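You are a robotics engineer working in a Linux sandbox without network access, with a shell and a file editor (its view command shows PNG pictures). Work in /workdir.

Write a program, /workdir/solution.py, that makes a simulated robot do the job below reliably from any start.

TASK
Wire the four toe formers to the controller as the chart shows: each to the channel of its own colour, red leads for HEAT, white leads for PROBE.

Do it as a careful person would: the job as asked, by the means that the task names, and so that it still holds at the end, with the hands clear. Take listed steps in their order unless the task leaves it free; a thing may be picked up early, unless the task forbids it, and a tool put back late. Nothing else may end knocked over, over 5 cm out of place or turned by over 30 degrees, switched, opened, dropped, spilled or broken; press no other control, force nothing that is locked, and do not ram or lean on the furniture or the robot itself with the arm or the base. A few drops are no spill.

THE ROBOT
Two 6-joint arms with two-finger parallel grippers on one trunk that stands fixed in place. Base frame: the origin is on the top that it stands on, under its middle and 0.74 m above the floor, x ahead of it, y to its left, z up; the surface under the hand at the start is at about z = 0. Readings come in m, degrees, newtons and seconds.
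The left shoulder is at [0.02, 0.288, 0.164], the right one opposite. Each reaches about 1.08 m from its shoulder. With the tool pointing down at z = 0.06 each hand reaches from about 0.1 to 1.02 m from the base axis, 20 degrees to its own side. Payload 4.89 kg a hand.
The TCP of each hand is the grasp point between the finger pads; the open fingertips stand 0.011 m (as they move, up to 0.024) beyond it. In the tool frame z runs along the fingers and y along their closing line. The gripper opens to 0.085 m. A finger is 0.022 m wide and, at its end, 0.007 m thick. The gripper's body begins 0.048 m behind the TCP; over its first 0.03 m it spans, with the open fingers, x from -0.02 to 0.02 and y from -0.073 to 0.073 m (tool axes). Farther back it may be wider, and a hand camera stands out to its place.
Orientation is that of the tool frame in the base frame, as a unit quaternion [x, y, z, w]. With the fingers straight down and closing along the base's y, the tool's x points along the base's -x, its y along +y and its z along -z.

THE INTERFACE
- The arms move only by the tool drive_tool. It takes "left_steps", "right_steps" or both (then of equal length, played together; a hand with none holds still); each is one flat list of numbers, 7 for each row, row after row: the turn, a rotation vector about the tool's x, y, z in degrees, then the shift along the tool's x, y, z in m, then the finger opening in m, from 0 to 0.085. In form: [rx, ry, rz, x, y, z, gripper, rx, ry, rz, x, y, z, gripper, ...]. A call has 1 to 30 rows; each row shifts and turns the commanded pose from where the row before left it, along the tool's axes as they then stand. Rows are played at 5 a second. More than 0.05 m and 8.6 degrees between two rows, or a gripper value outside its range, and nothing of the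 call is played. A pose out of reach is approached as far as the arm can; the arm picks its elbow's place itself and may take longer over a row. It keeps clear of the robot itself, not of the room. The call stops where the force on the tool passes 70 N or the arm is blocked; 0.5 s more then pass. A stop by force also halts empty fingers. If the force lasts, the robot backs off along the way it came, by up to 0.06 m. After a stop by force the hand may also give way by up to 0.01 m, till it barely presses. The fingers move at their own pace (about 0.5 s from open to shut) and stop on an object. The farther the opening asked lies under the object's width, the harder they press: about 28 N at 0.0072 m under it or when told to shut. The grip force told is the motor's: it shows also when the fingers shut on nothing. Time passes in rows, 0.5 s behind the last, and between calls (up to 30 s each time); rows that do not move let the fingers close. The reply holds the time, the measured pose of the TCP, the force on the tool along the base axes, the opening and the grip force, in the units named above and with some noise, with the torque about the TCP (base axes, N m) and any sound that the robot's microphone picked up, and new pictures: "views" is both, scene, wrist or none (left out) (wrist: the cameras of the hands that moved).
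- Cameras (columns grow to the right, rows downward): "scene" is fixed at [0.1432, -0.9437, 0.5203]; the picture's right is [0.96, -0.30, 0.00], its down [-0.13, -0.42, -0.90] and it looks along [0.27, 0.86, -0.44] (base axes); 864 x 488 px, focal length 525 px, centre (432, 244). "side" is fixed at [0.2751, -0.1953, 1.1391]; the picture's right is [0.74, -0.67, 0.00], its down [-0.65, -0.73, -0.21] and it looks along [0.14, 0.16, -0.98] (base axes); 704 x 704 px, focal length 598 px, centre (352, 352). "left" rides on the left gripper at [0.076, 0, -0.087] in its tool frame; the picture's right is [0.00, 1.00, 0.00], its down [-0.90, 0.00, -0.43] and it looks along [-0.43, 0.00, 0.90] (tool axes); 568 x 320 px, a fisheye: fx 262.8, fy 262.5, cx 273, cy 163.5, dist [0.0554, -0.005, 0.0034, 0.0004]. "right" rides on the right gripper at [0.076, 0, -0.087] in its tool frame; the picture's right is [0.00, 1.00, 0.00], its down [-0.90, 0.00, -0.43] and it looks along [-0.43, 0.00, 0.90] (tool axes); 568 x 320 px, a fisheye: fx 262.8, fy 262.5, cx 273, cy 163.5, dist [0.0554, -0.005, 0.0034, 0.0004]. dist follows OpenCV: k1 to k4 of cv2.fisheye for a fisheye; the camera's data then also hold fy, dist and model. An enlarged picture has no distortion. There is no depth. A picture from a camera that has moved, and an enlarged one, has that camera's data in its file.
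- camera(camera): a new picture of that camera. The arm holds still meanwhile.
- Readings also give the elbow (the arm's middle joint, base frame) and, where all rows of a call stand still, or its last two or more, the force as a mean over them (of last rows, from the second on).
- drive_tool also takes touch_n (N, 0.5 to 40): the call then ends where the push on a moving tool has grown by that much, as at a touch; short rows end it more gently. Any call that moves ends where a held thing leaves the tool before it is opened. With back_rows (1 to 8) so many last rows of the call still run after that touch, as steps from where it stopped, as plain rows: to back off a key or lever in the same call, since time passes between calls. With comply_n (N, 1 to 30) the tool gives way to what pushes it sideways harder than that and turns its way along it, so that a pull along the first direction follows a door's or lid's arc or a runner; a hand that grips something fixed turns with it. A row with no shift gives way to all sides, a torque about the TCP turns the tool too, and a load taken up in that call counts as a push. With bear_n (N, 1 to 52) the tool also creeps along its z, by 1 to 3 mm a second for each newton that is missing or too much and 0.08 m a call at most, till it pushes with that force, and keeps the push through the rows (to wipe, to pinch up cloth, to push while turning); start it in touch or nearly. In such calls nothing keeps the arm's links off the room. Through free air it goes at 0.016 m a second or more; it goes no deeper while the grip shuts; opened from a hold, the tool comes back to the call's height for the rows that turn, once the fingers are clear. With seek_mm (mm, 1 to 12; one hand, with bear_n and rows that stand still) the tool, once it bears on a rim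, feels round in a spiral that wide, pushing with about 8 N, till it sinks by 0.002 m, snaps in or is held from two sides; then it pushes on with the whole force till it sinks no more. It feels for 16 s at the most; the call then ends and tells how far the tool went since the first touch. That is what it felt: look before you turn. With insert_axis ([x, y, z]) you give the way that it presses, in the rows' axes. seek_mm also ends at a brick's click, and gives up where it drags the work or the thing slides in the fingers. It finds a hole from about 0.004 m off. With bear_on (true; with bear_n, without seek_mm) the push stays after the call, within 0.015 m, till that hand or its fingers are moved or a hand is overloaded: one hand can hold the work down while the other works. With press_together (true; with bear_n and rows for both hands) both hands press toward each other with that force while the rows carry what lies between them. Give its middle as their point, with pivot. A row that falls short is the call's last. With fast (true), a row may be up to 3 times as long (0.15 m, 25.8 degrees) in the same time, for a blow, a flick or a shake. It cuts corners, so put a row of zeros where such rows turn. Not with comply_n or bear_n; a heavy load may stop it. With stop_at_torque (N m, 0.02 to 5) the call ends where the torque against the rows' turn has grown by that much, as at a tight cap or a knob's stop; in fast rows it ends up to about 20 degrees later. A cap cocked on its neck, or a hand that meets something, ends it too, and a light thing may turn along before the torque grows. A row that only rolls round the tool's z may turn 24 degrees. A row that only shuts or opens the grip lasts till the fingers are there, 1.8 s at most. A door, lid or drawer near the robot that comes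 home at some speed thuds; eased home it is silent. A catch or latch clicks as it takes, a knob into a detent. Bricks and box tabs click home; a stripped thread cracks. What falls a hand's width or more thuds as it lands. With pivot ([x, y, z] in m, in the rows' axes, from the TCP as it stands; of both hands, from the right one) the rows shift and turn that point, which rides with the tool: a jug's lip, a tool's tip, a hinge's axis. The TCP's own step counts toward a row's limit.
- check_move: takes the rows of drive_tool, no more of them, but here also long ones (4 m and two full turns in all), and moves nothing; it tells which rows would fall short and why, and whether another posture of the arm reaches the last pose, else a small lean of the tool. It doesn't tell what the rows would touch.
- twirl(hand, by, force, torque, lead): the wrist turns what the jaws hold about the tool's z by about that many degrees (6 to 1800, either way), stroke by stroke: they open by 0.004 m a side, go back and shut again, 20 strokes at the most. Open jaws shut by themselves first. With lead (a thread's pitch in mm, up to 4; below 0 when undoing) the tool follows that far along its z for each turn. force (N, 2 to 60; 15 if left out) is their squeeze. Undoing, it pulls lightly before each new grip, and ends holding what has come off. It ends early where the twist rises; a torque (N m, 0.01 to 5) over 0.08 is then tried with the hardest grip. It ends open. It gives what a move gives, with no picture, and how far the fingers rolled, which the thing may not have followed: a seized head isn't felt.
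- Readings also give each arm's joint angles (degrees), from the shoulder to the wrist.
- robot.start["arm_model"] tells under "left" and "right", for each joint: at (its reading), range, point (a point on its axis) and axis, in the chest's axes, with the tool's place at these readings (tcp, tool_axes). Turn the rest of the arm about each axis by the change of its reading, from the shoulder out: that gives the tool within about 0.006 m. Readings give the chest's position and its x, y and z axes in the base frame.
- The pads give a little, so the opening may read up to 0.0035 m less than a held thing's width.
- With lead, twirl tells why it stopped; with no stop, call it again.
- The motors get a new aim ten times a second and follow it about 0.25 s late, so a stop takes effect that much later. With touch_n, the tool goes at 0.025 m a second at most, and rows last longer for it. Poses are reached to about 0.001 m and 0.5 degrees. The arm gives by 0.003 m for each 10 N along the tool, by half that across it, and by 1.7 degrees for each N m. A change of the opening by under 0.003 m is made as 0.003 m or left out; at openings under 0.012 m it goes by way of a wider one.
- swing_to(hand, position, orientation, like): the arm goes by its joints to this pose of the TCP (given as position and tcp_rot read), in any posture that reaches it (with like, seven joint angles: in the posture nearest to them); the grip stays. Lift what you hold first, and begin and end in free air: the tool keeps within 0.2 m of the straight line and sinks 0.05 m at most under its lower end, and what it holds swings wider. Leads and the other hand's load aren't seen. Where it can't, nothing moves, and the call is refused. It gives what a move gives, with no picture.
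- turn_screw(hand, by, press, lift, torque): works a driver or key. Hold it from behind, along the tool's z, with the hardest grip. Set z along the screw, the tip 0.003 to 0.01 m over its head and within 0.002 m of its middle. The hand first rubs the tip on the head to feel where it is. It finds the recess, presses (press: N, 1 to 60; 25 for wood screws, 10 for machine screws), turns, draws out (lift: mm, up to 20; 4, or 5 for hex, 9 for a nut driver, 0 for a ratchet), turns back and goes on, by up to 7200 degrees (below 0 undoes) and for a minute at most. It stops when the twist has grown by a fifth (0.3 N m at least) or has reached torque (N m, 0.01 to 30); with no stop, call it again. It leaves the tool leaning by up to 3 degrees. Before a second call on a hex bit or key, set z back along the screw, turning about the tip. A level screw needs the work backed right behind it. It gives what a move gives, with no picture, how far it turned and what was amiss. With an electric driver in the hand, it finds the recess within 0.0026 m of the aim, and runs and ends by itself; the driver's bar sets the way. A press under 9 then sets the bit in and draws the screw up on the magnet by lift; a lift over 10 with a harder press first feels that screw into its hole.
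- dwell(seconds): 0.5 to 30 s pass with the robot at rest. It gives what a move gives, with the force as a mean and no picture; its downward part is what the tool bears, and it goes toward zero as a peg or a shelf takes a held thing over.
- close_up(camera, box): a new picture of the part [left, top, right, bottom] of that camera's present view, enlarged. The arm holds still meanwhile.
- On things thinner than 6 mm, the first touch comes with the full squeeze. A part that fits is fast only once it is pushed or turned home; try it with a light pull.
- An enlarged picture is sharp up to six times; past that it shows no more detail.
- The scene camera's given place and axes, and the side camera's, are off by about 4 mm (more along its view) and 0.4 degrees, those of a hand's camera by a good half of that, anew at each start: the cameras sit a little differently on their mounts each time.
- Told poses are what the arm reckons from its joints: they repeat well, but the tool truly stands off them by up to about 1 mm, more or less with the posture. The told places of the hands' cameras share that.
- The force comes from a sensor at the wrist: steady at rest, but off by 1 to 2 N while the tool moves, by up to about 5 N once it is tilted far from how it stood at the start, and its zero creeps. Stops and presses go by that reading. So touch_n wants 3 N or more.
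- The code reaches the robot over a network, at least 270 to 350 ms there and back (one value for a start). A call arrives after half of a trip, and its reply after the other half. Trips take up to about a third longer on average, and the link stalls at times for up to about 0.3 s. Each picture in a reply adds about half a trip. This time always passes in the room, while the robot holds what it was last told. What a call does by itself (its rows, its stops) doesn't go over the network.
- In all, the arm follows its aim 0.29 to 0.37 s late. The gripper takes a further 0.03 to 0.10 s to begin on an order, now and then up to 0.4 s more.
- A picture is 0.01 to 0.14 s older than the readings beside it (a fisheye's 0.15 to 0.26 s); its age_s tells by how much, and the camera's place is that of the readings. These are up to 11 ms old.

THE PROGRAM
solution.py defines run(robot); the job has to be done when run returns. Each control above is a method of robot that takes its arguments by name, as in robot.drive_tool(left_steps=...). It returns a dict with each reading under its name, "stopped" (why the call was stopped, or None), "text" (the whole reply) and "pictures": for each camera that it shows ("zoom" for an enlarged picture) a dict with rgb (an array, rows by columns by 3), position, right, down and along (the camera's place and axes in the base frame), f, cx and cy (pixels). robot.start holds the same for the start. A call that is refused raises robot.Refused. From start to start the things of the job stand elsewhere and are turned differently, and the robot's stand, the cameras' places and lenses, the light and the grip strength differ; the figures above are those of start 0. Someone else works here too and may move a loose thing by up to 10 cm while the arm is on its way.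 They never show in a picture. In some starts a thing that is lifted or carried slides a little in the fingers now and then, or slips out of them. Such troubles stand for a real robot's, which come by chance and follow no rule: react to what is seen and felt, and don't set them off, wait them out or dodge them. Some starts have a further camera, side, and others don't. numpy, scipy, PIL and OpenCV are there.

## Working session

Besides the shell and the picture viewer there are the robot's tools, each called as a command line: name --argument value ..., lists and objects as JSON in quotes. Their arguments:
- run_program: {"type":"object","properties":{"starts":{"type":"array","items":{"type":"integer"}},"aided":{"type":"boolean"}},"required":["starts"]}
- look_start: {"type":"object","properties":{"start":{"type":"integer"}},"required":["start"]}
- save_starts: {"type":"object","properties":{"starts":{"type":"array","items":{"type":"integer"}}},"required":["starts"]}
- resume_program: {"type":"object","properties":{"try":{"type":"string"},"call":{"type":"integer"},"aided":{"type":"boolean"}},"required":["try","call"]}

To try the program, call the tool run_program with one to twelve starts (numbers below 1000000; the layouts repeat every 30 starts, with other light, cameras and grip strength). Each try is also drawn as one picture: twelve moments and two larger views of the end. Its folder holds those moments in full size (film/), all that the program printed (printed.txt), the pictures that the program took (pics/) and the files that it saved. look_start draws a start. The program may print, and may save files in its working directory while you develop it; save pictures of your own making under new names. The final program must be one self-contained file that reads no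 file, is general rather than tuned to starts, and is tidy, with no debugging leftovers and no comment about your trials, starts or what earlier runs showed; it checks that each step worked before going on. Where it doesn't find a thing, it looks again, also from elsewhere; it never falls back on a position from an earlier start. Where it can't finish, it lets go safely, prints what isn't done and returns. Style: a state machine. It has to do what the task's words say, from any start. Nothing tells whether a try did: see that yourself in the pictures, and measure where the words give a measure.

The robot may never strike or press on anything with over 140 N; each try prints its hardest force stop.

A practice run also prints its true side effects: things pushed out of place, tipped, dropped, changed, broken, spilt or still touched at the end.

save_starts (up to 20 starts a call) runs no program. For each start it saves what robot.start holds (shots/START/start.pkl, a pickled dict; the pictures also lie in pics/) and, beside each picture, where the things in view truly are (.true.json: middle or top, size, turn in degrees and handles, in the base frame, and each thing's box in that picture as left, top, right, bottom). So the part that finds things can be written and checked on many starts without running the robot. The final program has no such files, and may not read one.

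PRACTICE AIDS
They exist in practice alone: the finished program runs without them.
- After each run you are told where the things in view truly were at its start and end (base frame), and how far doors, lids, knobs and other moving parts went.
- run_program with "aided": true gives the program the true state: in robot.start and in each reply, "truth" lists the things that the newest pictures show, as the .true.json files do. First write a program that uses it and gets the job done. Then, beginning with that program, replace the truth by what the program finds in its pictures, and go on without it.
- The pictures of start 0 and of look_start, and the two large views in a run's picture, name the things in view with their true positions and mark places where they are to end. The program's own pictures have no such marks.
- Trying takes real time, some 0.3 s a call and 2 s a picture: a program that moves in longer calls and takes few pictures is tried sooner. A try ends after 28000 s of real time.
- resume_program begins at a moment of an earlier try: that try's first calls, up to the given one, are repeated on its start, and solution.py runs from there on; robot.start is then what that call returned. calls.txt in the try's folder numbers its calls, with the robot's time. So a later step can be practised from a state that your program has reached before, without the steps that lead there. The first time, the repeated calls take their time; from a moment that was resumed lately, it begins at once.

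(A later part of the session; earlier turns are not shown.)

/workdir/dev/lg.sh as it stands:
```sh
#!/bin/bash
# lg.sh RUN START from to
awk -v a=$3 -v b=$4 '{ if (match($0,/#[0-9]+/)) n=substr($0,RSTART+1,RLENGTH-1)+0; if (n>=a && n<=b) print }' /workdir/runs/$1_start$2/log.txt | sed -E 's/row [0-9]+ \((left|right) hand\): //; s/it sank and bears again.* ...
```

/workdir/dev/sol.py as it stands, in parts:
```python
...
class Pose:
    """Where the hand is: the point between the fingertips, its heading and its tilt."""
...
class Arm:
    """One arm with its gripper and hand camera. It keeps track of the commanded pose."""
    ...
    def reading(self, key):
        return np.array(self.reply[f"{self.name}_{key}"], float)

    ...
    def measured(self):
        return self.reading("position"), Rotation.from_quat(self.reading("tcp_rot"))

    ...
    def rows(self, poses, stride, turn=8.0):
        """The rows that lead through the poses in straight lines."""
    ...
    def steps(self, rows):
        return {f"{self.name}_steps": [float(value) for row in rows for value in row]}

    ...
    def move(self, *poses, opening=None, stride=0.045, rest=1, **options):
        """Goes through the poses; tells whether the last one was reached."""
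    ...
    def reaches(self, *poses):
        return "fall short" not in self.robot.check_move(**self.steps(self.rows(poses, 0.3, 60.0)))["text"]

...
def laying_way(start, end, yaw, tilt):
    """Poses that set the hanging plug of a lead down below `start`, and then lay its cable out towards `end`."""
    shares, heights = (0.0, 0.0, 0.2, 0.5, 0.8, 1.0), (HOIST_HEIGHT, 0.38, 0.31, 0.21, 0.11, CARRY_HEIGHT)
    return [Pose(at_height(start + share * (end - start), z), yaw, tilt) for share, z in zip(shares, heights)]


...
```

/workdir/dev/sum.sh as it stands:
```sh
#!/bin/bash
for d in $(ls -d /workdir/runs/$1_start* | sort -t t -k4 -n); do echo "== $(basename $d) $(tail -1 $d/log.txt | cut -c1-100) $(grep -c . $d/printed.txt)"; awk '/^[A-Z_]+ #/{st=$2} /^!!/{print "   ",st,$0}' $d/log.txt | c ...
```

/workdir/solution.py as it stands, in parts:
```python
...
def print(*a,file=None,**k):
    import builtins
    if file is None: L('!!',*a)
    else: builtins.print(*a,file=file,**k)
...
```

run_program --starts '[4,7,8,13,14,15]'

```text
start 4: the program ran to its end; ended at 951 s after 412 calls; force stops 0; side effects: none; picture: runs/019_start4/film.png
truly, at the start (base frame, m): red heater lead middle [0.42, 0.439, 0.003]; red heater plug middle [0.526, 0.433, 0.007], turned -107.0 degrees; red heater plug middle [0.512, 0.387, 0.007], turned -107.0 degrees; white probe lead middle [0.244, -0.268, 0.003]; white probe plug middle [0.341, -0.213, 0.007], turned -73.0 degrees; white probe plug middle [0.348, -0.26, 0.008], turned -69.0 degrees; red heater lead middle [0.291, 0.197, 0.003]; red heater plug middle [0.4, 0.205, 0.007], turned -107.0 degrees; red heater plug middle [0.386, 0.159, 0.007], turned -107.0 degrees; white probe lead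 middle [0.297, -0.014, 0.003]; white probe plug middle [0.404, 0.006, 0.007], turned -92.0 degrees; white probe plug middle [0.402, -0.042, 0.007], turned -92.0 degrees; red heater lead middle [0.295, -0.328, 0.004]; red heater plug middle [0.396, -0.359, 0.007], turned -120.0 degrees; red heater plug middle [0.373, -0.401, 0.007], turned -123.0 degrees; white probe lead middle [0.221, 0.252, 0.003]
truly, at the end (base frame, m): red heater lead middle [0.356, 0.182, 0.016]; red heater plug middle [0.456, 0.23, 0.034], turned -90.0 degrees; red heater plug middle [0.456, 0.128, 0.034], turned -90.0 degrees; white probe lead middle [0.384, -0.158, 0.017]; white probe plug middle [0.458, -0.026, 0.034], turned -90.0 degrees; white probe plug middle [0.458, -0.29, 0.034], turned -90.0 degrees; red heater lead middle [0.384, 0.198, 0.016]; red heater plug middle [0.456, 0.33, 0.034], turned -90.0 degrees; red heater plug middle [0.456, 0.066, 0.034], turned -90.0 degrees; white probe lead middle [0.356, -0.142, 0.015]; white probe plug middle [0.458, -0.088, 0.034], turned -89.0 degrees; white probe plug middle [0.458, -0.19, 0.034], turned -89.0 degrees; red heater lead middle [0.384, -0.128, 0.016]; red heater plug middle [0.456, 0.004, 0.034], turned -90.0 degrees; red heater plug middle [0.456, -0.26, 0.034], turned -90.0 degrees; white probe lead middle [0.385, 0.168, 0.016]

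start 7: the program ran to its end; ended at 972 s after 451 calls; force stops 0; side effects: none; picture: runs/019_start7/film.png
truly, at the start (base frame, m): red heater lead middle [0.399, 0.319, 0.003]; red heater plug middle [0.499, 0.355, 0.007], turned -84.0 degrees; red heater plug middle [0.504, 0.307, 0.007], turned -84.0 degrees; white probe lead middle [0.291, -0.275, 0.003]; white probe plug middle [0.396, -0.303, 0.007], turned -118.0 degrees; white probe plug middle [0.373, -0.346, 0.007], turned -118.0 degrees; red heater lead middle [0.28, 0.09, 0.004]; red heater plug middle [0.383, 0.1, 0.008], turned -101.0 degrees; red heater plug middle [0.382, 0.051, 0.007], turned -100.0 degrees; white probe lead middle [0.247, -0.088, 0.003]; white probe plug middle [0.355, -0.101, 0.007], turned -110.0 degrees; white probe plug middle [0.338, -0.147, 0.007], turned -110.0 degrees; red heater lead middle [0.322, -0.428, 0.003]; red heater plug middle [0.424, -0.398, 0.007], turned -87.0 degrees; red heater plug middle [0.427, -0.446, 0.007], turned -87.0 degrees; white probe lead middle [0.313, 0.161, 0.004]
truly, at the end (base frame, m): red heater lead middle [0.384, 0.099, 0.016]; red heater plug middle [0.456, 0.23, 0.034], turned -89.0 degrees; red heater plug middle [0.456, -0.034, 0.034], turned -90.0 degrees; white probe lead middle [0.356, -0.241, 0.017]; white probe plug middle [0.458, -0.188, 0.034], turned -90.0 degrees; white probe plug middle [0.458, -0.29, 0.034], turned -90.0 degrees; red heater lead middle [0.356, 0.081, 0.015]; red heater plug middle [0.455, 0.131, 0.034], turned -92.0 degrees; red heater plug middle [0.456, 0.029, 0.034], turned -92.0 degrees; white probe lead middle [0.384, -0.257, 0.017]; white probe plug middle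 [0.458, -0.126, 0.034], turned -90.0 degrees; white probe plug middle [0.458, -0.389, 0.034], turned -91.0 degrees; red heater lead middle [0.355, -0.209, 0.017]; red heater plug middle [0.456, -0.157, 0.034], turned -92.0 degrees; red heater plug middle [0.455, -0.259, 0.035], turned -92.0 degrees; white probe lead middle [0.385, 0.068, 0.016]

start 8: the program ran to its end; ended at 1535 s after 702 calls; force stops 0; side effects: none; picture: runs/019_start8/film.png
truly, at the start (base frame, m): red heater lead middle [0.318, 0.375, 0.003]; red heater plug middle [0.415, 0.421, 0.007], turned -78.0 degrees; red heater plug middle [0.425, 0.374, 0.007], turned -78.0 degrees; white probe lead middle [0.235, -0.213, 0.003]; white probe plug middle [0.343, -0.217, 0.007], turned -105.0 degrees; white probe plug middle [0.33, -0.263, 0.007], turned -105.0 degrees; red heater lead middle [0.254, 0.18, 0.003]; red heater plug middle [0.359, 0.198, 0.007], turned -93.0 degrees; red heater plug middle [0.356, 0.15, 0.007], turned -93.0 degrees; white probe lead middle [0.25, -0.048, 0.003]; white probe plug middle [0.355, -0.022, 0.007], turned -89.0 degrees; white probe plug middle [0.356, -0.07, 0.007], turned -89.0 degrees; red heater lead middle [0.308, -0.388, 0.003]; red heater plug middle [0.381, -0.311, 0.007], turned -57.0 degrees; red heater plug middle [0.408, -0.351, 0.007], turned -57.0 degrees; white probe lead middle [0.206, 0.25, 0.003]
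truly, at the end (base frame, m): red heater lead middle [0.384, 0.199, 0.016]; red heater plug middle [0.456, 0.33, 0.034], turned -90.0 degrees; red heater plug middle [0.456, 0.066, 0.034], turned -91.0 degrees; white probe lead middle [0.385, -0.158, 0.017]; white probe plug middle [0.458, -0.026, 0.034], turned -90.0 degrees; white probe plug middle [0.458, -0.29, 0.034], turned -90.0 degrees; red heater lead middle [0.336, 0.158, 0.019]; red heater plug middle [0.237, 0.102, 0.01], turned 54.0 degrees; red heater plug middle [0.456, 0.23, 0.034], turned -86.0 degrees; white probe lead middle [0.362, -0.134, 0.026]; white probe plug middle [0.458, -0.19, 0.034], turned -90.0 degrees; white probe plug middle [0.458, -0.088, 0.034], turned -71.0 degrees; red heater lead middle [0.383, -0.127, 0.016]; red heater plug middle [0.456, 0.004, 0.034], turned -91.0 degrees; red heater plug middle [0.456, -0.259, 0.034], turned -92.0 degrees; white probe lead middle [0.385, 0.168, 0.016]

start 13: the program ran to its end; ended at 1458 s after 678 calls; force stops 0; side effects: none; picture: runs/019_start13/film.png
truly, at the start (base frame, m): red heater lead middle [0.258, 0.242, 0.003]; red heater plug middle [0.345, 0.303, 0.007], turned -68.0 degrees; red heater plug middle [0.363, 0.259, 0.007], turned -68.0 degrees; white probe lead middle [0.251, -0.294, 0.004]; white probe plug middle [0.358, -0.296, 0.007], turned -103.0 degrees; white probe plug middle [0.349, -0.343, 0.007], turned -108.0 degrees; red heater lead middle [0.278, 0.084, 0.004]; red heater plug middle [0.386, 0.088, 0.007], turned -97.0 degrees; red heater plug middle [0.375, 0.045, 0.007], turned -99.0 degrees; white probe lead middle [0.293, -0.141, 0.003]; white probe plug middle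 [0.398, -0.115, 0.007], turned -89.0 degrees; white probe plug middle [0.399, -0.163, 0.007], turned -89.0 degrees; red heater lead middle [0.374, -0.48, 0.003]; red heater plug middle [0.474, -0.443, 0.007], turned -83.0 degrees; red heater plug middle [0.48, -0.491, 0.007], turned -83.0 degrees; white probe lead middle [0.254, 0.119, 0.004]
truly, at the end (base frame, m): red heater lead middle [0.384, 0.099, 0.015]; red heater plug middle [0.456, 0.23, 0.034], turned -90.0 degrees; red heater plug middle [0.456, -0.034, 0.034], turned -91.0 degrees; white probe lead middle [0.391, -0.256, 0.023]; white probe plug middle [0.458, -0.126, 0.034], turned -90.0 degrees; white probe plug middle [0.458, -0.39, 0.034], turned -152.0 degrees; red heater lead middle [0.356, 0.087, 0.018]; red heater plug middle [0.456, 0.13, 0.034], turned 38.0 degrees; red heater plug middle [0.455, 0.028, 0.035], turned -90.0 degrees; white probe lead middle [0.36, -0.254, 0.03]; white probe plug middle [0.458, -0.188, 0.034], turned 8.0 degrees; white probe plug middle [0.458, -0.29, 0.034], turned -32.0 degrees; red heater lead middle [0.383, -0.225, 0.015]; red heater plug middle [0.456, -0.096, 0.034], turned -91.0 degrees; red heater plug middle [0.455, -0.358, 0.034], turned -95.0 degrees; white probe lead middle [0.386, 0.069, 0.022]

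start 14: the program ran to its end; ended at 1705 s after 690 calls; force stops 0; side effects: none; picture: runs/019_start14/film.png
truly, at the start (base frame, m): red heater lead middle [0.221, 0.135, 0.004]; red heater plug middle [0.323, 0.165, 0.008], turned -87.0 degrees; red heater plug middle [0.326, 0.115, 0.008], turned -87.0 degrees; white probe lead middle [0.29, -0.381, 0.003]; white probe plug middle [0.371, -0.309, 0.007], turned -61.0 degrees; white probe plug middle [0.394, -0.351, 0.007], turned -61.0 degrees; red heater lead middle [0.303, 0.127, 0.003]; red heater plug middle [0.406, 0.106, 0.007], turned -114.0 degrees; red heater plug middle [0.389, 0.061, 0.007], turned -115.0 degrees; white probe lead middle [0.295, -0.151, 0.003]; white probe plug middle [0.401, -0.127, 0.007], turned -90.0 degrees; white probe plug middle [0.401, -0.175, 0.007], turned -90.0 degrees; red heater lead middle [0.369, -0.456, 0.003]; red heater plug middle [0.474, -0.436, 0.007], turned -92.0 degrees; red heater plug middle [0.471, -0.484, 0.007], turned -92.0 degrees; white probe lead middle [0.302, 0.223, 0.003]
truly, at the end (base frame, m): red heater lead middle [0.396, 0.089, 0.022]; red heater plug middle [0.456, -0.034, 0.034], turned 29.0 degrees; red heater plug middle [0.455, 0.23, 0.034], turned -90.0 degrees; white probe lead middle [0.356, -0.242, 0.016]; white probe plug middle [0.458, -0.188, 0.034], turned -89.0 degrees; white probe plug middle [0.458, -0.29, 0.034], turned -89.0 degrees; red heater lead middle [0.368, 0.055, 0.029]; red heater plug middle [0.456, 0.028, 0.034], turned -78.0 degrees; red heater plug middle [0.456, 0.13, 0.034], turned 90.0 degrees; white probe lead middle [0.384, -0.258, 0.017]; white probe plug middle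 [0.458, -0.126, 0.034], turned -90.0 degrees; white probe plug middle [0.458, -0.39, 0.034], turned -91.0 degrees; red heater lead middle [0.384, -0.228, 0.016]; red heater plug middle [0.456, -0.096, 0.034], turned -90.0 degrees; red heater plug middle [0.456, -0.36, 0.034], turned -91.0 degrees; white probe lead middle [0.355, 0.048, 0.017]

start 15: the program ran to its end; ended at 1087 s after 706 calls; force stops 0; side effects: none; picture: runs/019_start15/film.png
truly, at the start (base frame, m): red heater lead middle [0.434, 0.371, 0.003]; red heater plug middle [0.54, 0.358, 0.007], turned -110.0 degrees; red heater plug middle [0.523, 0.313, 0.007], turned -110.0 degrees; white probe lead middle [0.207, -0.3, 0.003]; white probe plug middle [0.314, -0.29, 0.007], turned -98.0 degrees; white probe plug middle [0.308, -0.338, 0.007], turned -98.0 degrees; red heater lead middle [0.222, 0.056, 0.003]; red heater plug middle [0.325, 0.082, 0.007], turned -89.0 degrees; red heater plug middle [0.326, 0.034, 0.007], turned -89.0 degrees; white probe lead middle [0.236, -0.102, 0.004]; white probe plug middle [0.351, -0.098, 0.007], turned -97.0 degrees; white probe plug middle [0.33, -0.13, 0.007], turned -90.0 degrees; red heater lead middle [0.298, -0.409, 0.003]; red heater plug middle [0.397, -0.448, 0.007], turned -125.0 degrees; red heater plug middle [0.37, -0.488, 0.007], turned -125.0 degrees; white probe lead middle [0.312, 0.079, 0.004]
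truly, at the end (base frame, m): red heater lead middle [0.355, 0.081, 0.016]; red heater plug middle [0.456, 0.13, 0.034], turned -90.0 degrees; red heater plug middle [0.456, 0.028, 0.034], turned -90.0 degrees; white probe lead middle [0.385, -0.258, 0.016]; white probe plug middle [0.458, -0.126, 0.034], turned -89.0 degrees; white probe plug middle [0.458, -0.39, 0.034], turned -90.0 degrees; red heater lead middle [0.384, 0.099, 0.016]; red heater plug middle [0.456, 0.23, 0.034], turned -90.0 degrees; red heater plug middle [0.456, -0.033, 0.034], turned -91.0 degrees; white probe lead middle [0.356, -0.243, 0.016]; white probe plug middle [0.458, -0.188, 0.034], turned -90.0 degrees; white probe plug middle [0.458, -0.29, 0.034], turned -89.0 degrees; red heater lead middle [0.383, -0.228, 0.017]; red heater plug middle [0.456, -0.096, 0.034], turned -90.0 degrees; red heater plug middle [0.456, -0.36, 0.034], turned -90.0 degrees; white probe lead middle [0.366, -0.511, 0.005]
```

```bash
cd /workdir; dev/sum.sh 019 14; grep -E '^(  ->|!!|VERIFY)' runs/019_start4/log.txt | cut -c1-110
```

```text
== 019_start13 END filled 16 t1458 cpu 63 0
    #111 !! A white plug could not be taken.
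    #124 !! A white plug is hemmed in, so its cable is taken.
    #146 !! A red plug could not be taken.
    #162 !! A red plug could not be taken.
    #176 !! A red plug could not be taken.
    #375 !! A red plug is hemmed in, so its cable is taken.
    #396 !! A red plug is hemmed in, so its cable is taken.
    #415 !! A red plug is hemmed in, so its cable is taken.
    #421 !! A red plug is caught with its lead.
    #510 !! A white plug could not be taken.
    #530 !! A white plug did not snap into its socket of blue PROBE.
    #558 !! A white plug could not be taken.
== 019_start14 END filled 16 t1704 cpu 55 0
    #184 !! A red plug is hemmed in, so its cable is taken.
    #187 !! A red plug could not be taken.
    #195 !! A red plug is hemmed in, so its cable is taken.
    #298 !! A red plug is hemmed in, so its cable is taken.
    #300 !! A red plug is hemmed in, so its cable is taken.
    #346 !! A red plug did not snap into its socket of yellow HEAT.
    #376 !! A red plug did not snap into its socket of yellow HEAT.
    #406 !! A red plug did not snap into its socket of yellow HEAT.
    #432 !! A red plug could not be taken.
    #450 !! A red plug did not snap into its socket of yellow HEAT.
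    #476 !! A red plug could not be taken.
    #494 !! A red plug did not snap into its socket of yellow HEAT.
== 019_start15 END filled 13 t1087 cpu 54 0
    #147 !! A white plug could not be taken.
    #168 !! A white plug is caught with its lead.
    #184 !! A white plug could not be taken.
    #273 !! A white plug is caught with its lead.
    #286 !! A white plug could not be taken.
    #305 !! A white plug is hemmed in, so its cable is taken.
    #428 !! A white plug is hemmed in, so its cable is taken.
    #538 !! A white plug is not where it was seen.
== 019_start4 END filled 16 t950 cpu 36 0
== 019_start7 END filled 16 t972 cpu 40 0
    #205 !! A red plug is hemmed in, so its cable is taken.
== 019_start8 END filled 15 t1534 cpu 63 0
    #223 !! A red plug is hemmed in, so its cable is taken.
    #227 !! A red plug could not be taken.
    #234 !! A red plug is hemmed in, so its cable is taken.
    #275 !! A red plug could not be taken.
    #289 !! A red plug could not be taken.
    #303 !! A red plug could not be taken.
    #317 !! A red plug could not be taken.
    #328 !! A red plug is hemmed in, so its cable is taken.
    #351 !! A red plug is hemmed in, so its cable is taken.
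    #370 !! A red plug could not be taken.
    #382 !! A red plug could not be taken.
    #442 !! A white plug could not be taken.
    #499 !! A red plug could not be taken.
    #508 !! A red plug is hemmed in, so its cable is taken.
  -> aside white (60,66) 0 0.99 curl 179 mate (11,64) d0.1
  -> aside red (177,49) -9 0.90 curl 179 mate (129,55) d0.2
  -> aside white (281,122) -20 0.91 curl 182 mate (232,129) d1.0
VERIFY #68 t153
  -> aside white (75,66) 4 0.97 curl 179 mate (27,62) d0.1
  -> aside red (187,70) -16 0.89 curl 182 mate (141,84) d0.2
  -> green PROBE 1st (259,145) 1 0.98 curl 179 mate (211,145) d0.8
  -> green PROBE 2nd (79,159) -76 0.95 curl -101 mate (287,3) d1.1
  -> green HEAT 1st (-144,251) -42 0.75 curl 164 mate (-199,330) d0.1
  -> green HEAT 2nd (137,168) -82 0.94 curl -98 mate (318,3) d1.3
  -> yellow PROBE 1st (-130,82) -25 0.89 curl 76 mate (-156,352) d0.1
  -> yellow PROBE 2nd (28,159) -68 0.92 curl -110 mate (181,4) d1.0
  -> yellow HEAT 1st (412,-60) -14 0.73 curl 177 mate (371,-46) d0.4
  -> yellow HEAT 2nd (102,215) -94 0.83 curl -92 mate (212,3) d2.2
VERIFY #253 t581
  -> blue HEAT 1st (403,98) 59 0.90 curl 183 mate (373,65) d0.5
  -> blue HEAT 2nd (101,177) -78 0.92 curl -97 mate (284,5) d1.1
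  -> blue PROBE 1st (449,-69) -34 0.92 curl 93 mate (417,146) d1.1
  -> blue PROBE 2nd (136,175) -79 0.95 curl -93 mate (316,6) d1.1
  -> purple PROBE 1st (497,-68) -35 0.88 curl 89 mate (466,154) d1.2
  -> purple PROBE 2nd (14,171) -80 0.97 curl -95 mate (209,5) d1.1
  -> purple HEAT 1st (535,-57) -30 0.66 curl 34 mate (584,164) d0.5
  -> purple HEAT 2nd (11,154) -82 0.93 curl -113 mate (177,5) d1.2
VERIFY #407 t942
```

```bash
cd /workdir; for s in 13 15; do echo == $s; awk '/^[A-Z_]+ #/{st=$2} /^(  ->|!!|VERIFY)/{print st,$0}' runs/019_start$s/log.txt | cut -c1-100 | head -32; done
```

```text
== 13
#17   -> aside white (84,70) -2 0.99 curl 179 mate (36,72) d0.1
#34   -> aside red (120,102) -51 0.91 curl 225 mate (176,80) d0.8
#51   -> aside white (267,125) 54 0.94 curl -55 single d2.0
#68 VERIFY #68 t153
#72   -> aside white (74,124) 3 0.96 curl 177 mate (26,121) d0.1
#89   -> aside red (168,81) -6 0.93 curl 174 mate (125,93) d0.9
#106   -> green PROBE 1st (243,129) 11 0.99 curl 217 mate (270,137) d0.3
#108   -> green PROBE 1st (270,137) 48 0.99 curl -217 mate (243,129) d1.3
#111 !! A white plug could not be taken.
#122   -> green PROBE 1st (267,135) 42 0.99 curl -210 mate (243,130) d4.2
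#124   -> green PROBE 1st (243,130) 11 0.98 curl 216 mate (267,135) d6.2
#124 !! A white plug is hemmed in, so its cable is taken.
#143   -> green HEAT 1st (-14,244) -19 0.86 curl 177 mate (-78,297) d0.7
#146 !! A red plug could not be taken.
#157   -> green HEAT 1st (-78,297) -21 0.89 curl -177 mate (-19,248) d3.0
#159   -> green HEAT 1st (-19,248) -17 0.86 curl 169 mate (-78,297) d3.2
#162 !! A red plug could not be taken.
#173   -> green HEAT 1st (-25,252) -20 0.85 curl 172 mate (-78,297) d3.2
#176 !! A red plug could not be taken.
#187   -> green HEAT 1st (384,122) 22 0.83 curl 181 mate (339,105) d0.6
#206   -> green HEAT 2nd (161,169) -72 0.97 curl -107 mate (319,5) d1.2
#223   -> green PROBE 1st (-59,216) -90 0.94 curl 187 mate (-41,312) d0.8
#242   -> green PROBE 1st (-69,257) -51 0.91 curl 194 mate (-51,295) d0.8
#261   -> aside red (-25,254) -17 0.82 curl 147 mate (-121,297) d1.5
#280   -> aside white (-130,82) -47 0.92 curl 48 mate (24,340) d0.1
#297   -> green PROBE 1st (-24,287) -39 0.92 curl 186 single d2.7
#318   -> green PROBE 2nd (78,181) -79 0.86 curl -102 mate (287,5) d1.1
#335   -> yellow PROBE 1st (-106,192) 0 0.90 curl 151 mate (-173,222) d0.1
#354   -> yellow PROBE 2nd (30,158) -68 0.93 curl -117 mate (181,5) d1.0
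#371   -> yellow HEAT 1st (-62,289) -39 0.77 curl -64 single d2.8
#373   -> yellow HEAT 1st (-48,276) 3 0.79 curl -69 single d2.8
#375   -> yellow HEAT 1st (-62,289) -39 0.77 curl -64 single d7.8
== 15
#17   -> aside white (50,142) 0 0.99 curl 184 mate (17,121) d0.7
#34   -> aside red (147,140) 46 0.86 curl 185 mate (108,120) d0.1
#51   -> aside white (258,162) 7 0.94 curl 179 mate (211,156) d1.8
#70 VERIFY #70 t152
#74   -> aside white (77,92) -4 0.97 curl 180 mate (29,94) d0.1
#91   -> aside white (167,48) -8 0.99 curl 180 mate (119,55) d0.2
#108   -> green HEAT 1st (161,141) 0 0.96 curl 182 mate (113,141) d0.2
#127   -> green HEAT 2nd (126,162) -75 0.96 curl -97 mate (319,4) d1.1
#144   -> green PROBE 1st (-59,246) -16 0.96 curl -206 single d1.1
#147 !! A white plug could not be taken.
#158   -> green PROBE 1st (-24,254) -13 0.88 curl 192 mate (-73,289) d0.5
#160   -> green PROBE 1st (-73,289) -6 0.96 curl -218 mate (-24,254) d1.1
#168 !! A white plug is caught with its lead.
#178   -> green PROBE 1st (-95,312) -52 0.97 curl -159 single d1.1
#181   -> green PROBE 1st (-53,242) -42 0.89 curl 187 mate (-73,294) d2.6
#184 !! A white plug could not be taken.
#195   -> green PROBE 1st (-44,233) -41 0.90 curl 169 mate (-95,312) d0.0
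#214   -> green PROBE 2nd (85,184) -83 0.92 curl -90 mate (288,5) d1.3
#231   -> yellow HEAT 1st (435,-75) -21 0.74 curl 181 mate (391,-56) d0.4
#250   -> yellow HEAT 2nd (25,171) -78 0.89 curl -95 mate (213,4) d1.0
#267   -> yellow PROBE 1st (-88,309) -89 0.90 curl -32 single d1.8
#273 !! A white plug is caught with its lead.
#283   -> yellow PROBE 1st (-88,308) -88 0.91 curl -19 single d4.2
#286 !! A white plug could not be taken.
#298   -> yellow PROBE 1st (-94,342) -98 0.91 curl -77 single d2.5
#305   -> yellow PROBE 1st (-94,342) -98 0.91 curl -77 single d7.5
#305 !! A white plug is hemmed in, so its cable is taken.
#405   -> yellow PROBE 1st (-94,342) -98 0.91 curl -77 single d10.0
#421   -> yellow PROBE 1st (-88,383) -127 0.89 curl 32 single d3.1
#428   -> yellow PROBE 1st (-88,383) -127 0.89 curl 32 single d8.1
#428 !! A white plug is hemmed in, so its cable is taken.
#528   -> yellow PROBE 1st (-88,383) -127 0.89 curl 32 single d10.6
```

```bash
cd /workdir; python3 dev/sh.py -s 330 -c 3 019:13:b17,b34,b51,b72,b106,b143 019:15:b17,b51,b74,b108,b144,b267
```

```text
(no output)
```

View /workdir/v/a.png

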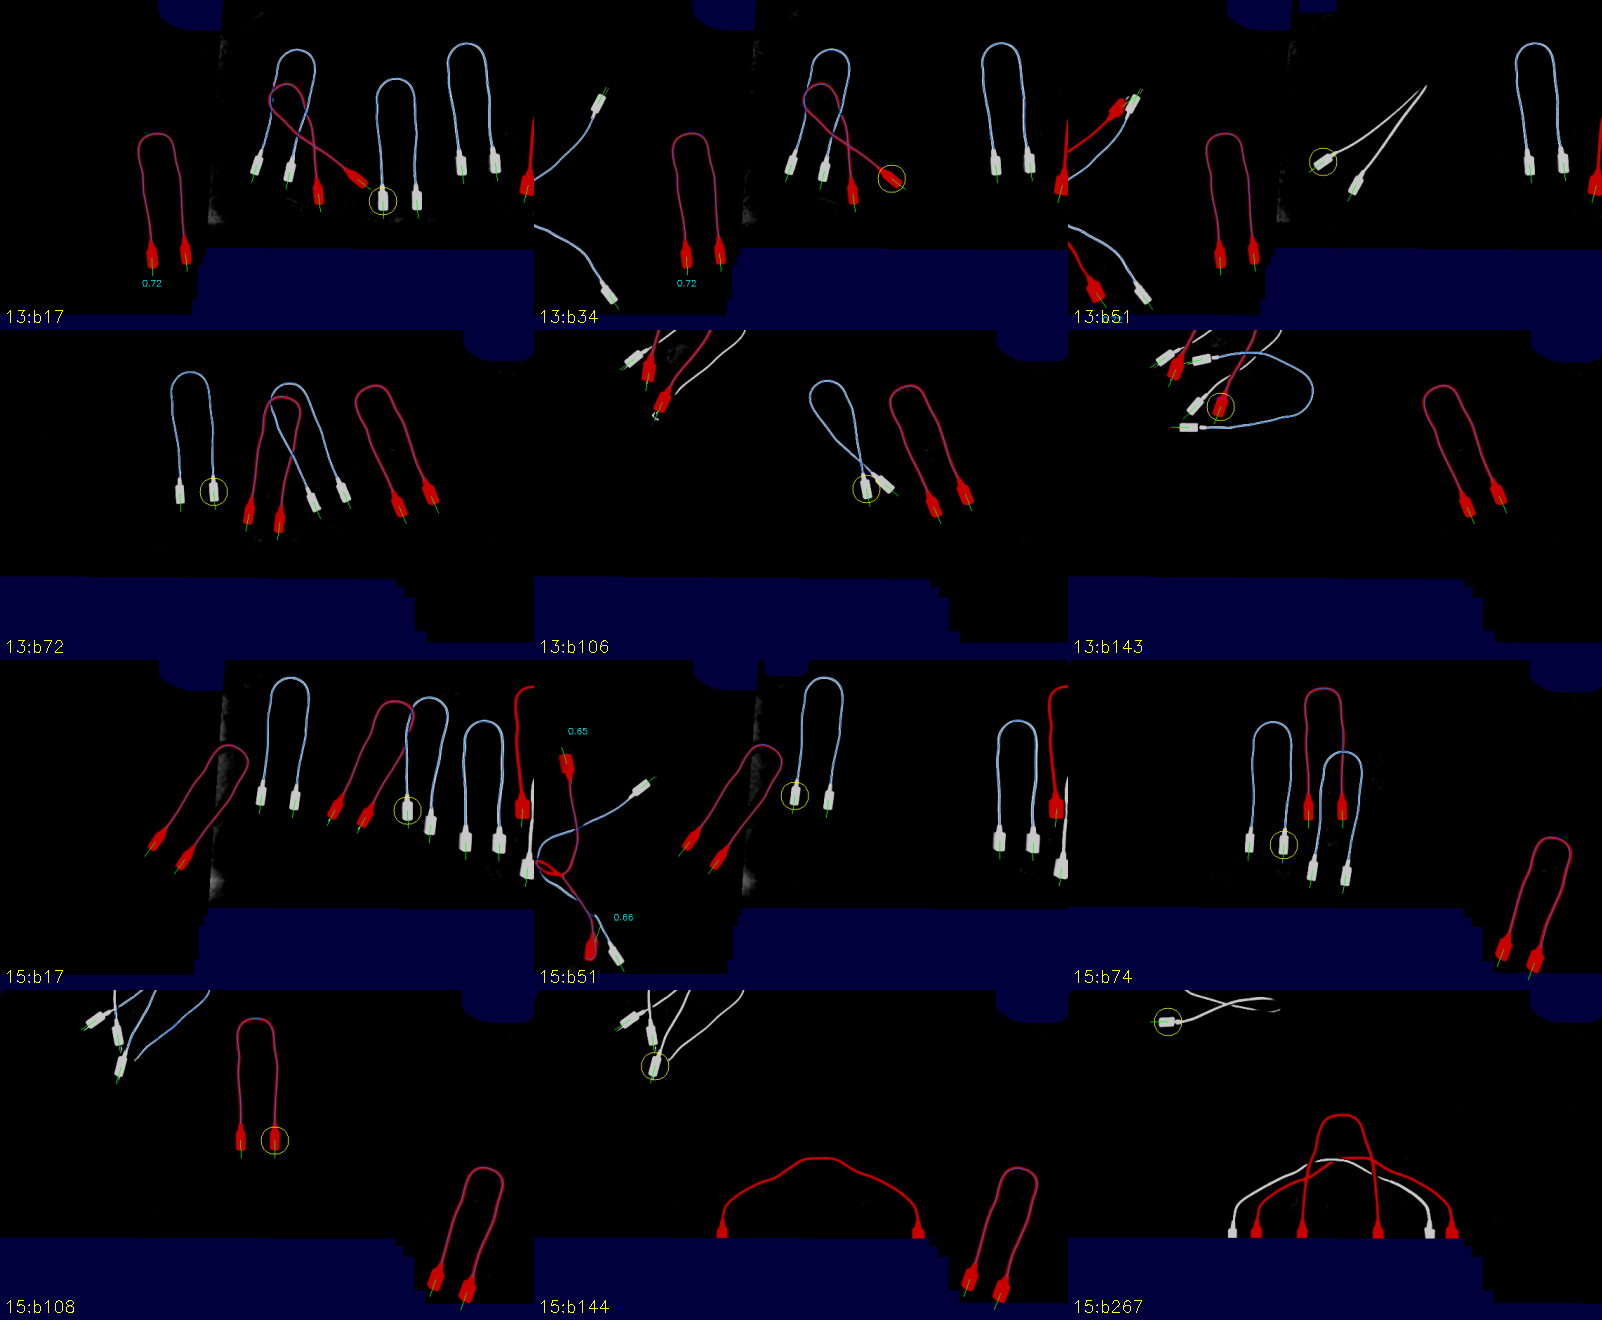

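```bash
cd /workdir; dev/lg.sh 019 13 72 90;  dev/lg.sh 019 4 72 90; dev/lg.sh 019 13 17 34
```

```text
CHOOSE #72 t160
  -> aside white (74,124) 3 0.96 curl 177 mate (26,121) d0.1
INSPECT #72 t160
   #73 l n7  tip[420.6   0.8 228.3] F[0.2 0.1 0.3] w26.5 
  grasp [344.9  -3.7] 4 along -4 0.026 12.0 z4.5   0.99
TAKE #75 t165
   #76 l n7  tip[340.1  -3.8  25.5] F[ 0.7 -0.1  0.5] w26.5 
   #77 l n7 touch tip[340.5  -3.7   6.3] F[0.4 0.2 0.7] w26.5 
   #78 l n2  tip[340.5  -3.7   6.3] F[0.4 0.2 1. ] w14.0 
HOIST #78 t172
   #79 l n20  tip[308.5  -2.7 442. ] F[ 0.3  0.1 -0.5] w14.0 
LAY_ASIDE #79 t177
   #80 l n12  tip[ 227.9 -129.2  441.9] F[0.6 0.3 0. ] w14.0 
   #81 l n23  tip[ 228.1 -129.   442.1] F[0.7 0.3 0.2] w14.0 
   #82 l n10  tip[ 228.9 -129.7   33.9] F[0.2 0.2 0.4] w14.0 
   #83 l n9 touch tip[ 229.  -129.9    6.3] F[0.4 0.  1.1] w14.0 the force on the tool changed by as much as was asked
   #84 l n2  tip[ 229.  -129.9    6.2] F[0.3 0.2 0.1] w21.9 
   #85 l n3  tip[ 228.7 -129.9   35.8] F[0.6 0.2 0. ] w21.9 
SURVEY #85 t189
   #86 l n6  tip[ 228.6 -129.5  209.8] F[ 0.3  0.  -0.4] w21.9 
   #87 l n9  tip[370.3  72.3 394.7] F[ 0.  -0.3 -0.3] w85.3 
CHOOSE #89 t194
  -> aside red (168,81) -6 0.93 curl 174 mate (125,93) d0.9
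INSPECT #89 t194
   #90 l n7  tip[462.9  81.1 226.9] F[ 0.  -0.1  0.3] w25.9 
  grasp [388.8  89.1] -7 along -4 0.026 12.0 z4.5   1.00
CHOOSE #72 t161
  -> aside white (75,66) 4 0.97 curl 179 mate (27,62) d0.1
INSPECT #72 t161
   #73 l n7  tip[477.5 101.9 226.1] F[-0.4  0.5 -0.7] w25.7 
  grasp [402.5  95.3] 4 along -4 0.026 12.0 z4.5   0.99
TAKE #75 t165
   #76 l n7  tip[398.9  96.5  23.1] F[ 0.3  0.5 -0.7] w25.7 
   #77 l n7 touch tip[399.3  96.5   3.9] F[ 0.5  0.5 -0.5] w25.7 
   #78 l n2  tip[399.3  96.4   3.9] F[ 0.2  0.4 -0.5] w13.9 
HOIST #78 t173
   #79 l n24  tip[306.7  93.9 439.2] F[ 0.8  0.2 -1.6] w13.9 
LAY_ASIDE #79 t178
   #80 l n12  tip[ 183.1 -110.9  437.6] F[ 0.7  0.7 -1.3] w13.9 
   #81 l n24  tip[ 383.6 -108.    62.7] F[ 0.   0.6 -0.6] w13.9 
   #82 l n1  tip[ 383.9 -108.1   32.2] F[ 0.2  0.6 -0.5] w13.9 
   #83 l n9 touch tip[ 384.1 -107.8    5. ] F[0.3 0.3 0.2] w13.9 the force on the tool changed by as much as was asked
   #84 l n2  tip[ 384.1 -107.8    4.9] F[-0.1  0.5 -0.4] w22.1 
   #85 l n3  tip[ 384.  -107.8   35. ] F[ 0.5  0.8 -1.2] w22.1 
SURVEY #85 t195
   #86 l n6  tip[ 383.9 -107.6  209.7] F[ 0.3  0.8 -1.2] w22.1 
   #87 l n10  tip[368.4 169.7 395. ] F[-0.1  0.4 -1. ] w85.2 
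CHOOSE #89 t200
  -> aside red (187,70) -16 0.89 curl 182 mate (141,84) d0.2
INSPECT #89 t200
   #90 l n7  tip[469.5 186.2 226.7] F[-0.3  0.1  0. ] w25.9 
  grasp [398.7 206. ] -17 along -4 0.026 12.0 z4.5   1.00
CHOOSE #17 t32
  -> aside white (84,70) -2 0.99 curl 179 mate (36,72) d0.1
INSPECT #17 t32
   #18 r n8  tip[ 473.2 -159.7  228.7] F[-0.6  0.1  0.6] w25.9 
  grasp [ 396.  -163.1] 0 along -1 0.026 12.0 z4.5   0.99
TAKE #20 t38
   #21 r n7  tip[ 394.7 -163.2   24.8] F[0.4 1.  1.1] w25.9 
   #22 r n7 touch tip[ 394.8 -162.4    5.3] F[0.7 0.3 0.8] w25.9 
   #23 r n2  tip[ 394.8 -162.4    5.3] F[0.5 0.5 0.7] w14.0 
HOIST #23 t45
   #24 r n20  tip[ 306.8 -162.   440.3] F[ 0.6  0.3 -0.2] w14.0 
LAY_ASIDE #24 t50
   #25 r n22  tip[ 325.2 -598.   441.3] F[0.8 0.8 0.3] w14.0 
   #26 r n24  tip[ 524.8 -599.1   65.6] F[0.4 0.7 0.7] w14.0 
   #27 r n1  tip[ 524.2 -599.1   36.5] F[0.3 0.5 1.2] w14.0 
   #28 r n9 touch tip[ 524.8 -599.1    6. ] F[0.3 0.4 0.8] w14.0 
   #29 r n2  tip[ 524.8 -599.1    6. ] F[0.  0.5 0.9] w21.9 
   #30 r n2  tip[ 524.6 -599.    36.1] F[0.2 0.4 0.5] w21.9 
SURVEY #30 t68
   #31 r n6  tip[ 524.8 -599.   211.2] F[0.1 0.6 0.4] w21.9 
   #32 r n11  tip[ 367.7 -328.9  397. ] F[-0.4  0.1 -0.1] w85.3 
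CHOOSE #34 t73
  -> aside red (120,102) -51 0.91 curl 225 mate (176,80) d0.8
INSPECT #34 t73
```

```bash
cd /workdir; grep -E '^ *(80|81|82) ' runs/019_start13/calls.txt | cut -c1-400; echo; for s in 7 8 13 14 15; do echo == $s; awk '/^LAY_ASIDE/{c=0; on=1} on&&/   #/{c++; if(c<=2) printf "%s |", substr($0,4,45); if(c==2){print ""; on=0}}' runs/019_start$s/log.txt | grep ' l ' | head -4; done; ls runs/019_start13 | grep -v -E '^(b_|c_|state)'
```

```text
80 179.6 s drive_tool
81 180.7 s drive_tool
82 183.6 s drive_tool

== 7
#97 l n12  tip[ 228.  -129.8  442.1] F[ 0.1   |#98 l n23  tip[ 228.2 -129.6  442.3] F[ 0.2   |
#114 l n16  tip[ 226.7 -128.2  439.5] F[ 0.2  |#115 l n23  tip[ 226.8 -128.   439.6] F[ 0.   |
#216 l n8  tip[ 221.8 -144.1  439.7] F[ 0.4   |#217 l n22  tip[ 222.  -144.1  436.3] F[ 0.7  |
== 8
#80 l n16  tip[ 180.6 -108.2  440.6] F[-0.5   |#81 l n24  tip[ 380.3 -108.8   64.8] F[-0.9 - |
#97 l n16  tip[ 199.  -121.1  440.2] F[-0.1 - |#98 l n23  tip[ 199.1 -121.2  439.1] F[-0.5 - |
#242 l n8  tip[182.5 -79.5 441.3] F[-0.4  0.2 |#243 l n24  tip[383.2 -80.4  65.9] F[-0.1  0. |
== 13
#80 l n12  tip[ 227.9 -129.2  441.9] F[0.6 0. |#81 l n23  tip[ 228.1 -129.   442.1] F[0.7 0. |
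#97 l n16  tip[ 225.7 -127.9  438.9] F[ 0.3   |#98 l n23  tip[ 225.5 -127.9  437.8] F[0.4 0. |
#132 l n16  tip[ 219.5 -141.7  442.8] F[-0.3  |#133 l n22  tip[ 219.9 -141.8  432.6] F[ 0.1  |
#231 l n8  tip[ 218.7 -142.3  439.8] F[ 0.5 - |#232 l n22  tip[ 218.8 -142.3  438.7] F[ 0.2  |
== 14
#80 l n12  tip[ 232.7 -130.4  440.2] F[ 0.5 - |#81 l n23  tip[ 232.3 -131.4  438.7] F[ 0.  - |
#97 l n16  tip[ 228.9 -128.1  439.5] F[ 0.3   |#98 l n23  tip[ 228.5 -128.4  436.1] F[-0.3 - |
#114 l n20  tip[ 266.  -161.6  439.3] F[ 0.   |#115 l n23  tip[ 266.1 -161.6  438. ] F[ 0.1  |
#171 l n8  tip[ 250.2 -142.4  440.1] F[ 0.4 - |#172 l n23  tip[ 250.  -142.5  438.1] F[-0.3  |
== 15
#82 l n12  tip[ 226.7 -129.3  440.6] F[1.  0. |#83 l n23  tip[ 226.7 -129.2  439.6] F[0.9 0. |
#99 l n16  tip[ 226.  -128.7  440.5] F[0.8 0. |#100 l n23  tip[ 226.2 -128.4  438.2] F[0.3 0 |
calls.txt
film
film.png
log.txt
pics
printed.txt
solution.py
```

```bash
cd /workdir; cp solution.py dev/solution_019.py; cat dev/sol.py > solution.py; cat >> solution.py <<'E'

def run(robot):
    np.set_printoptions(precision=3,suppress=True)
    class R:
        def __getattr__(s,k): return getattr(robot,k)
    st=robot.start
    print(st['text'][:1500])
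    arm=Arm.__new__(Arm); arm.robot,arm.name,arm.reply,arm.side=robot,'left',st,1
    arm.position,arm.rotation=arm.measured(); arm.opening=0.0
    p=arm.pose
    way=laying_way(p.tip,p.tip+[0.155,0,0],0.0,p.tilt)
    print(robot.check_move(**arm.steps(arm.rows(way[1:],0.02)))['text'])
    arm.move(*way[1:],stride=0.02,rest=0)
    print(arm.reply['text'], arm.reply['stopped'])
E
```

```text
(no output)
```

resume_program --try "019_start13" --call 80

```text
start 13: the program ran to its end; ended at 186 s after 2 calls; force stops 0; side effects: tf probe38 lead a is still touched; picture: runs/020_start13/film.png
truly, at the start (base frame, m): red heater lead middle [0.258, 0.242, 0.003]; red heater plug middle [0.345, 0.303, 0.007], turned -68.0 degrees; red heater plug middle [0.363, 0.259, 0.007], turned -68.0 degrees; white probe lead middle [0.251, -0.294, 0.004]; white probe plug middle [0.358, -0.296, 0.007], turned -103.0 degrees; white probe plug middle [0.349, -0.343, 0.007], turned -108.0 degrees; red heater lead middle [0.278, 0.084, 0.004]; red heater plug middle [0.386, 0.088, 0.007], turned -97.0 degrees; red heater plug middle [0.375, 0.045, 0.007], turned -99.0 degrees; white probe lead middle [0.293, -0.141, 0.003]; white probe plug middle [0.398, -0.115, 0.007], turned -89.0 degrees; white probe plug middle [0.399, -0.163, 0.007], turned -89.0 degrees; red heater lead middle [0.374, -0.48, 0.003]; red heater plug middle [0.474, -0.443, 0.007], turned -83.0 degrees; red heater plug middle [0.48, -0.491, 0.007], turned -83.0 degrees; white probe lead middle [0.254, 0.119, 0.004]
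truly, at the end (base frame, m): red heater lead middle [0.258, 0.242, 0.003]; red heater plug middle [0.345, 0.303, 0.007], turned -68.0 degrees; red heater plug middle [0.363, 0.259, 0.007], turned -68.0 degrees; white probe lead middle [0.426, -0.557, 0.012]; white probe plug middle [0.278, -0.558, 0.007], turned 82.0 degrees; white probe plug middle [0.536, -0.57, 0.012], turned 141.0 degrees; red heater lead middle [0.278, 0.084, 0.004]; red heater plug middle [0.386, 0.088, 0.007], turned -97.0 degrees; red heater plug middle [0.375, 0.045, 0.007], turned -99.0 degrees; white probe lead middle [0.401, -0.676, 0.003]; white probe plug middle [0.26, -0.612, 0.007], turned 61.0 degrees; white probe plug middle [0.533, -0.6, 0.008], turned -52.0 degrees; red heater lead middle [0.374, -0.48, 0.003]; red heater plug middle [0.474, -0.443, 0.007], turned -83.0 degrees; red heater plug middle [0.48, -0.491, 0.007], turned -83.0 degrees; white probe lead middle [0.254, 0.119, 0.004]
time: 179.6
left_position: [0.2235, -0.1291, 0.4649]
left_tcp_rot: [0.001, 0.995, 0.0, 0.101]
left_contact_force: [0.6, 0.3, 0.0]
left_wrist_torque: [-0.07, 0.12, 0.0]
left_grip_width: 0.014
left_grip_force: 29.3
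left_joint angles: [64.4, 9.3, 0.0, 64.4, 78.8, 100.5, 63.8]
left_elbow: [0.0827, 0.355, 0.5829]
left hand out of reach, approached as far as the arm can: row 8 (row 8: the arm would meet the other arm; short by 0.015 m and 0.0 degrees)
right_position: [0.4195, -0.5399, 0.4236]
right_tcp_rot: [-0.002, 1.0, 0.0, -0.002]
right_contact_force: [-0.7, 0.5, 0.7]
right_wrist_torque: [-0.08, -0.07, -0.01]
right_grip_width: 0.0853
right_grip_force: 0.1
right_joint angles: [-39.1, -17.1, 0.0, 93.0, 75.8, 90.1, -39.2]
right_elbow: [-0.0328, -0.336, 0.57]
left joints allow a turn about the tool's z of: [230.0, 0.0]
chest position: [-0.0001, 0.0001, 0.1641]
chest axes: [[1.0, 0.0, 0.0], [0.0, 1.0, 0.0], [0.0, 0.0, 1.0]]
every row is in reach
time: 185.4
left_position: [0.3794, -0.1301, 0.0895]
left_tcp_rot: [0.001, 0.994, -0.001, 0.105]
left_contact_force: [0.2, 0.4, 0.4]
left_wrist_torque: [-0.11, 0.07, 0.0]
left_grip_width: 0.014
left_grip_force: 29.7
left_joint angles: [51.3, 25.6, 0.0, 101.2, 134.5, 99.3, 50.5]
left_elbow: [0.1691, 0.2721, 0.547]
right_position: [0.4196, -0.5398, 0.4236]
right_tcp_rot: [-0.002, 1.0, 0.0, -0.002]
right_contact_force: [-0.6, 0.8, 0.2]
right_wrist_torque: [-0.11, -0.06, 0.0]
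right_grip_width: 0.0853
right_grip_force: 0.1
right_joint angles: [-39.0, -17.1, 0.0, 93.0, 75.8, 90.1, -39.2]
right_elbow: [-0.0328, -0.336, 0.57]
left joints allow a turn about the tool's z of: [220.0, -120.0]
chest position: [-0.0001, 0.0001, 0.1641]
chest axes: [[1.0, 0.0, 0.0], [0.0, 1.0, 0.0], [0.0, 0.0, 1.0]] None
```

```bash
cd /workdir; cat dev/sol.py > solution.py; cat >> solution.py <<'E'

def run(robot):
    np.set_printoptions(precision=3,suppress=True)
    l,r=Arm(robot,'left'),Arm(robot,'right')
    l.move(Pose(np.array([0.33,0.10,0.44]),0,12))
    import re
    for park in [(0.42,-0.54,0.40,0),(0.42,-0.62,0.40,0),(0.42,-0.62,0.22,0),(0.34,-0.62,0.22,0),(0.55,-0.66,0.22,0),(0.55,-0.66,0.55,0),(0.36,-0.62,0.55,0),(0.66,-0.66,0.25,0)]:
        ok=r.move(Pose(np.array(park[:3]),park[3]))
        out=[]
        for z in (0.44,0.21):
          for x in (0.18,0.24,0.32):
            lo,hi=-0.40,-0.04
            for _ in range(5):
                mid=(lo+hi)/2
                if l.reaches(Pose(np.array([x,0.0,z]),0,12),Pose(np.array([x,mid,z]),0,12)): hi=mid
                else: lo=mid
            out.append(hi)
        print(park,ok,r.reading('elbow'),np.array(out))
E
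```

```text
(no output)
```

resume_program --try "019_start13" --call 1

```text
start 13: the program crashed; ended at 3 s after 0 calls; force stops 0; side effects: none; picture: runs/021_start13/film.png
truly, at the start (base frame, m): red heater lead middle [0.258, 0.242, 0.003]; red heater plug middle [0.345, 0.303, 0.007], turned -68.0 degrees; red heater plug middle [0.363, 0.259, 0.007], turned -68.0 degrees; white probe lead middle [0.251, -0.294, 0.004]; white probe plug middle [0.358, -0.296, 0.007], turned -103.0 degrees; white probe plug middle [0.349, -0.343, 0.007], turned -108.0 degrees; red heater lead middle [0.278, 0.084, 0.004]; red heater plug middle [0.386, 0.088, 0.007], turned -97.0 degrees; red heater plug middle [0.375, 0.045, 0.007], turned -99.0 degrees; white probe lead middle [0.293, -0.141, 0.003]; white probe plug middle [0.398, -0.115, 0.007], turned -89.0 degrees; white probe plug middle [0.399, -0.163, 0.007], turned -89.0 degrees; red heater lead middle [0.374, -0.48, 0.003]; red heater plug middle [0.474, -0.443, 0.007], turned -83.0 degrees; red heater plug middle [0.48, -0.491, 0.007], turned -83.0 degrees; white probe lead middle [0.254, 0.119, 0.004]
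truly, at the end (base frame, m): red heater lead middle [0.258, 0.242, 0.003]; red heater plug middle [0.345, 0.303, 0.007], turned -68.0 degrees; red heater plug middle [0.363, 0.259, 0.007], turned -68.0 degrees; white probe lead middle [0.251, -0.294, 0.004]; white probe plug middle [0.358, -0.296, 0.007], turned -103.0 degrees; white probe plug middle [0.349, -0.343, 0.007], turned -108.0 degrees; red heater lead middle [0.278, 0.084, 0.004]; red heater plug middle [0.386, 0.088, 0.007], turned -97.0 degrees; red heater plug middle [0.375, 0.045, 0.007], turned -99.0 degrees; white probe lead middle [0.293, -0.141, 0.003]; white probe plug middle [0.398, -0.115, 0.007], turned -89.0 degrees; white probe plug middle [0.399, -0.163, 0.007], turned -89.0 degrees; red heater lead middle [0.374, -0.48, 0.003]; red heater plug middle [0.474, -0.443, 0.007], turned -83.0 degrees; red heater plug middle [0.48, -0.491, 0.007], turned -83.0 degrees; white probe lead middle [0.254, 0.119, 0.004]
Traceback (most recent call last):
  File "solution.py", line 1342, in run
    l,r=Arm(robot,'left'),Arm(robot,'right')
        ~~~^^^^^^^^^^^^^^
  File "solution.py", line 632, in __init__
    self.lens = robot.start["pictures"][name]
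                ~~~~~~~~~~~~~~~~~~~~~~~^^^^^^
KeyError: 'left'
```

```bash
cd /workdir; python3 - <<'E'
s=open('solution.py').read()
s=s.replace("    l,r=Arm(robot,'left'),Arm(robot,'right')\n","""    def mk(n):
        arm=Arm.__new__(Arm); arm.robot,arm.name,arm.reply,arm.side=robot,n,robot.start,1
        arm.position,arm.rotation=arm.measured(); arm.opening=0.0; return arm
    l,r=mk('left'),mk('right')
""")
open('solution.py','w').write(s)
E
```

```text
(no output)
```

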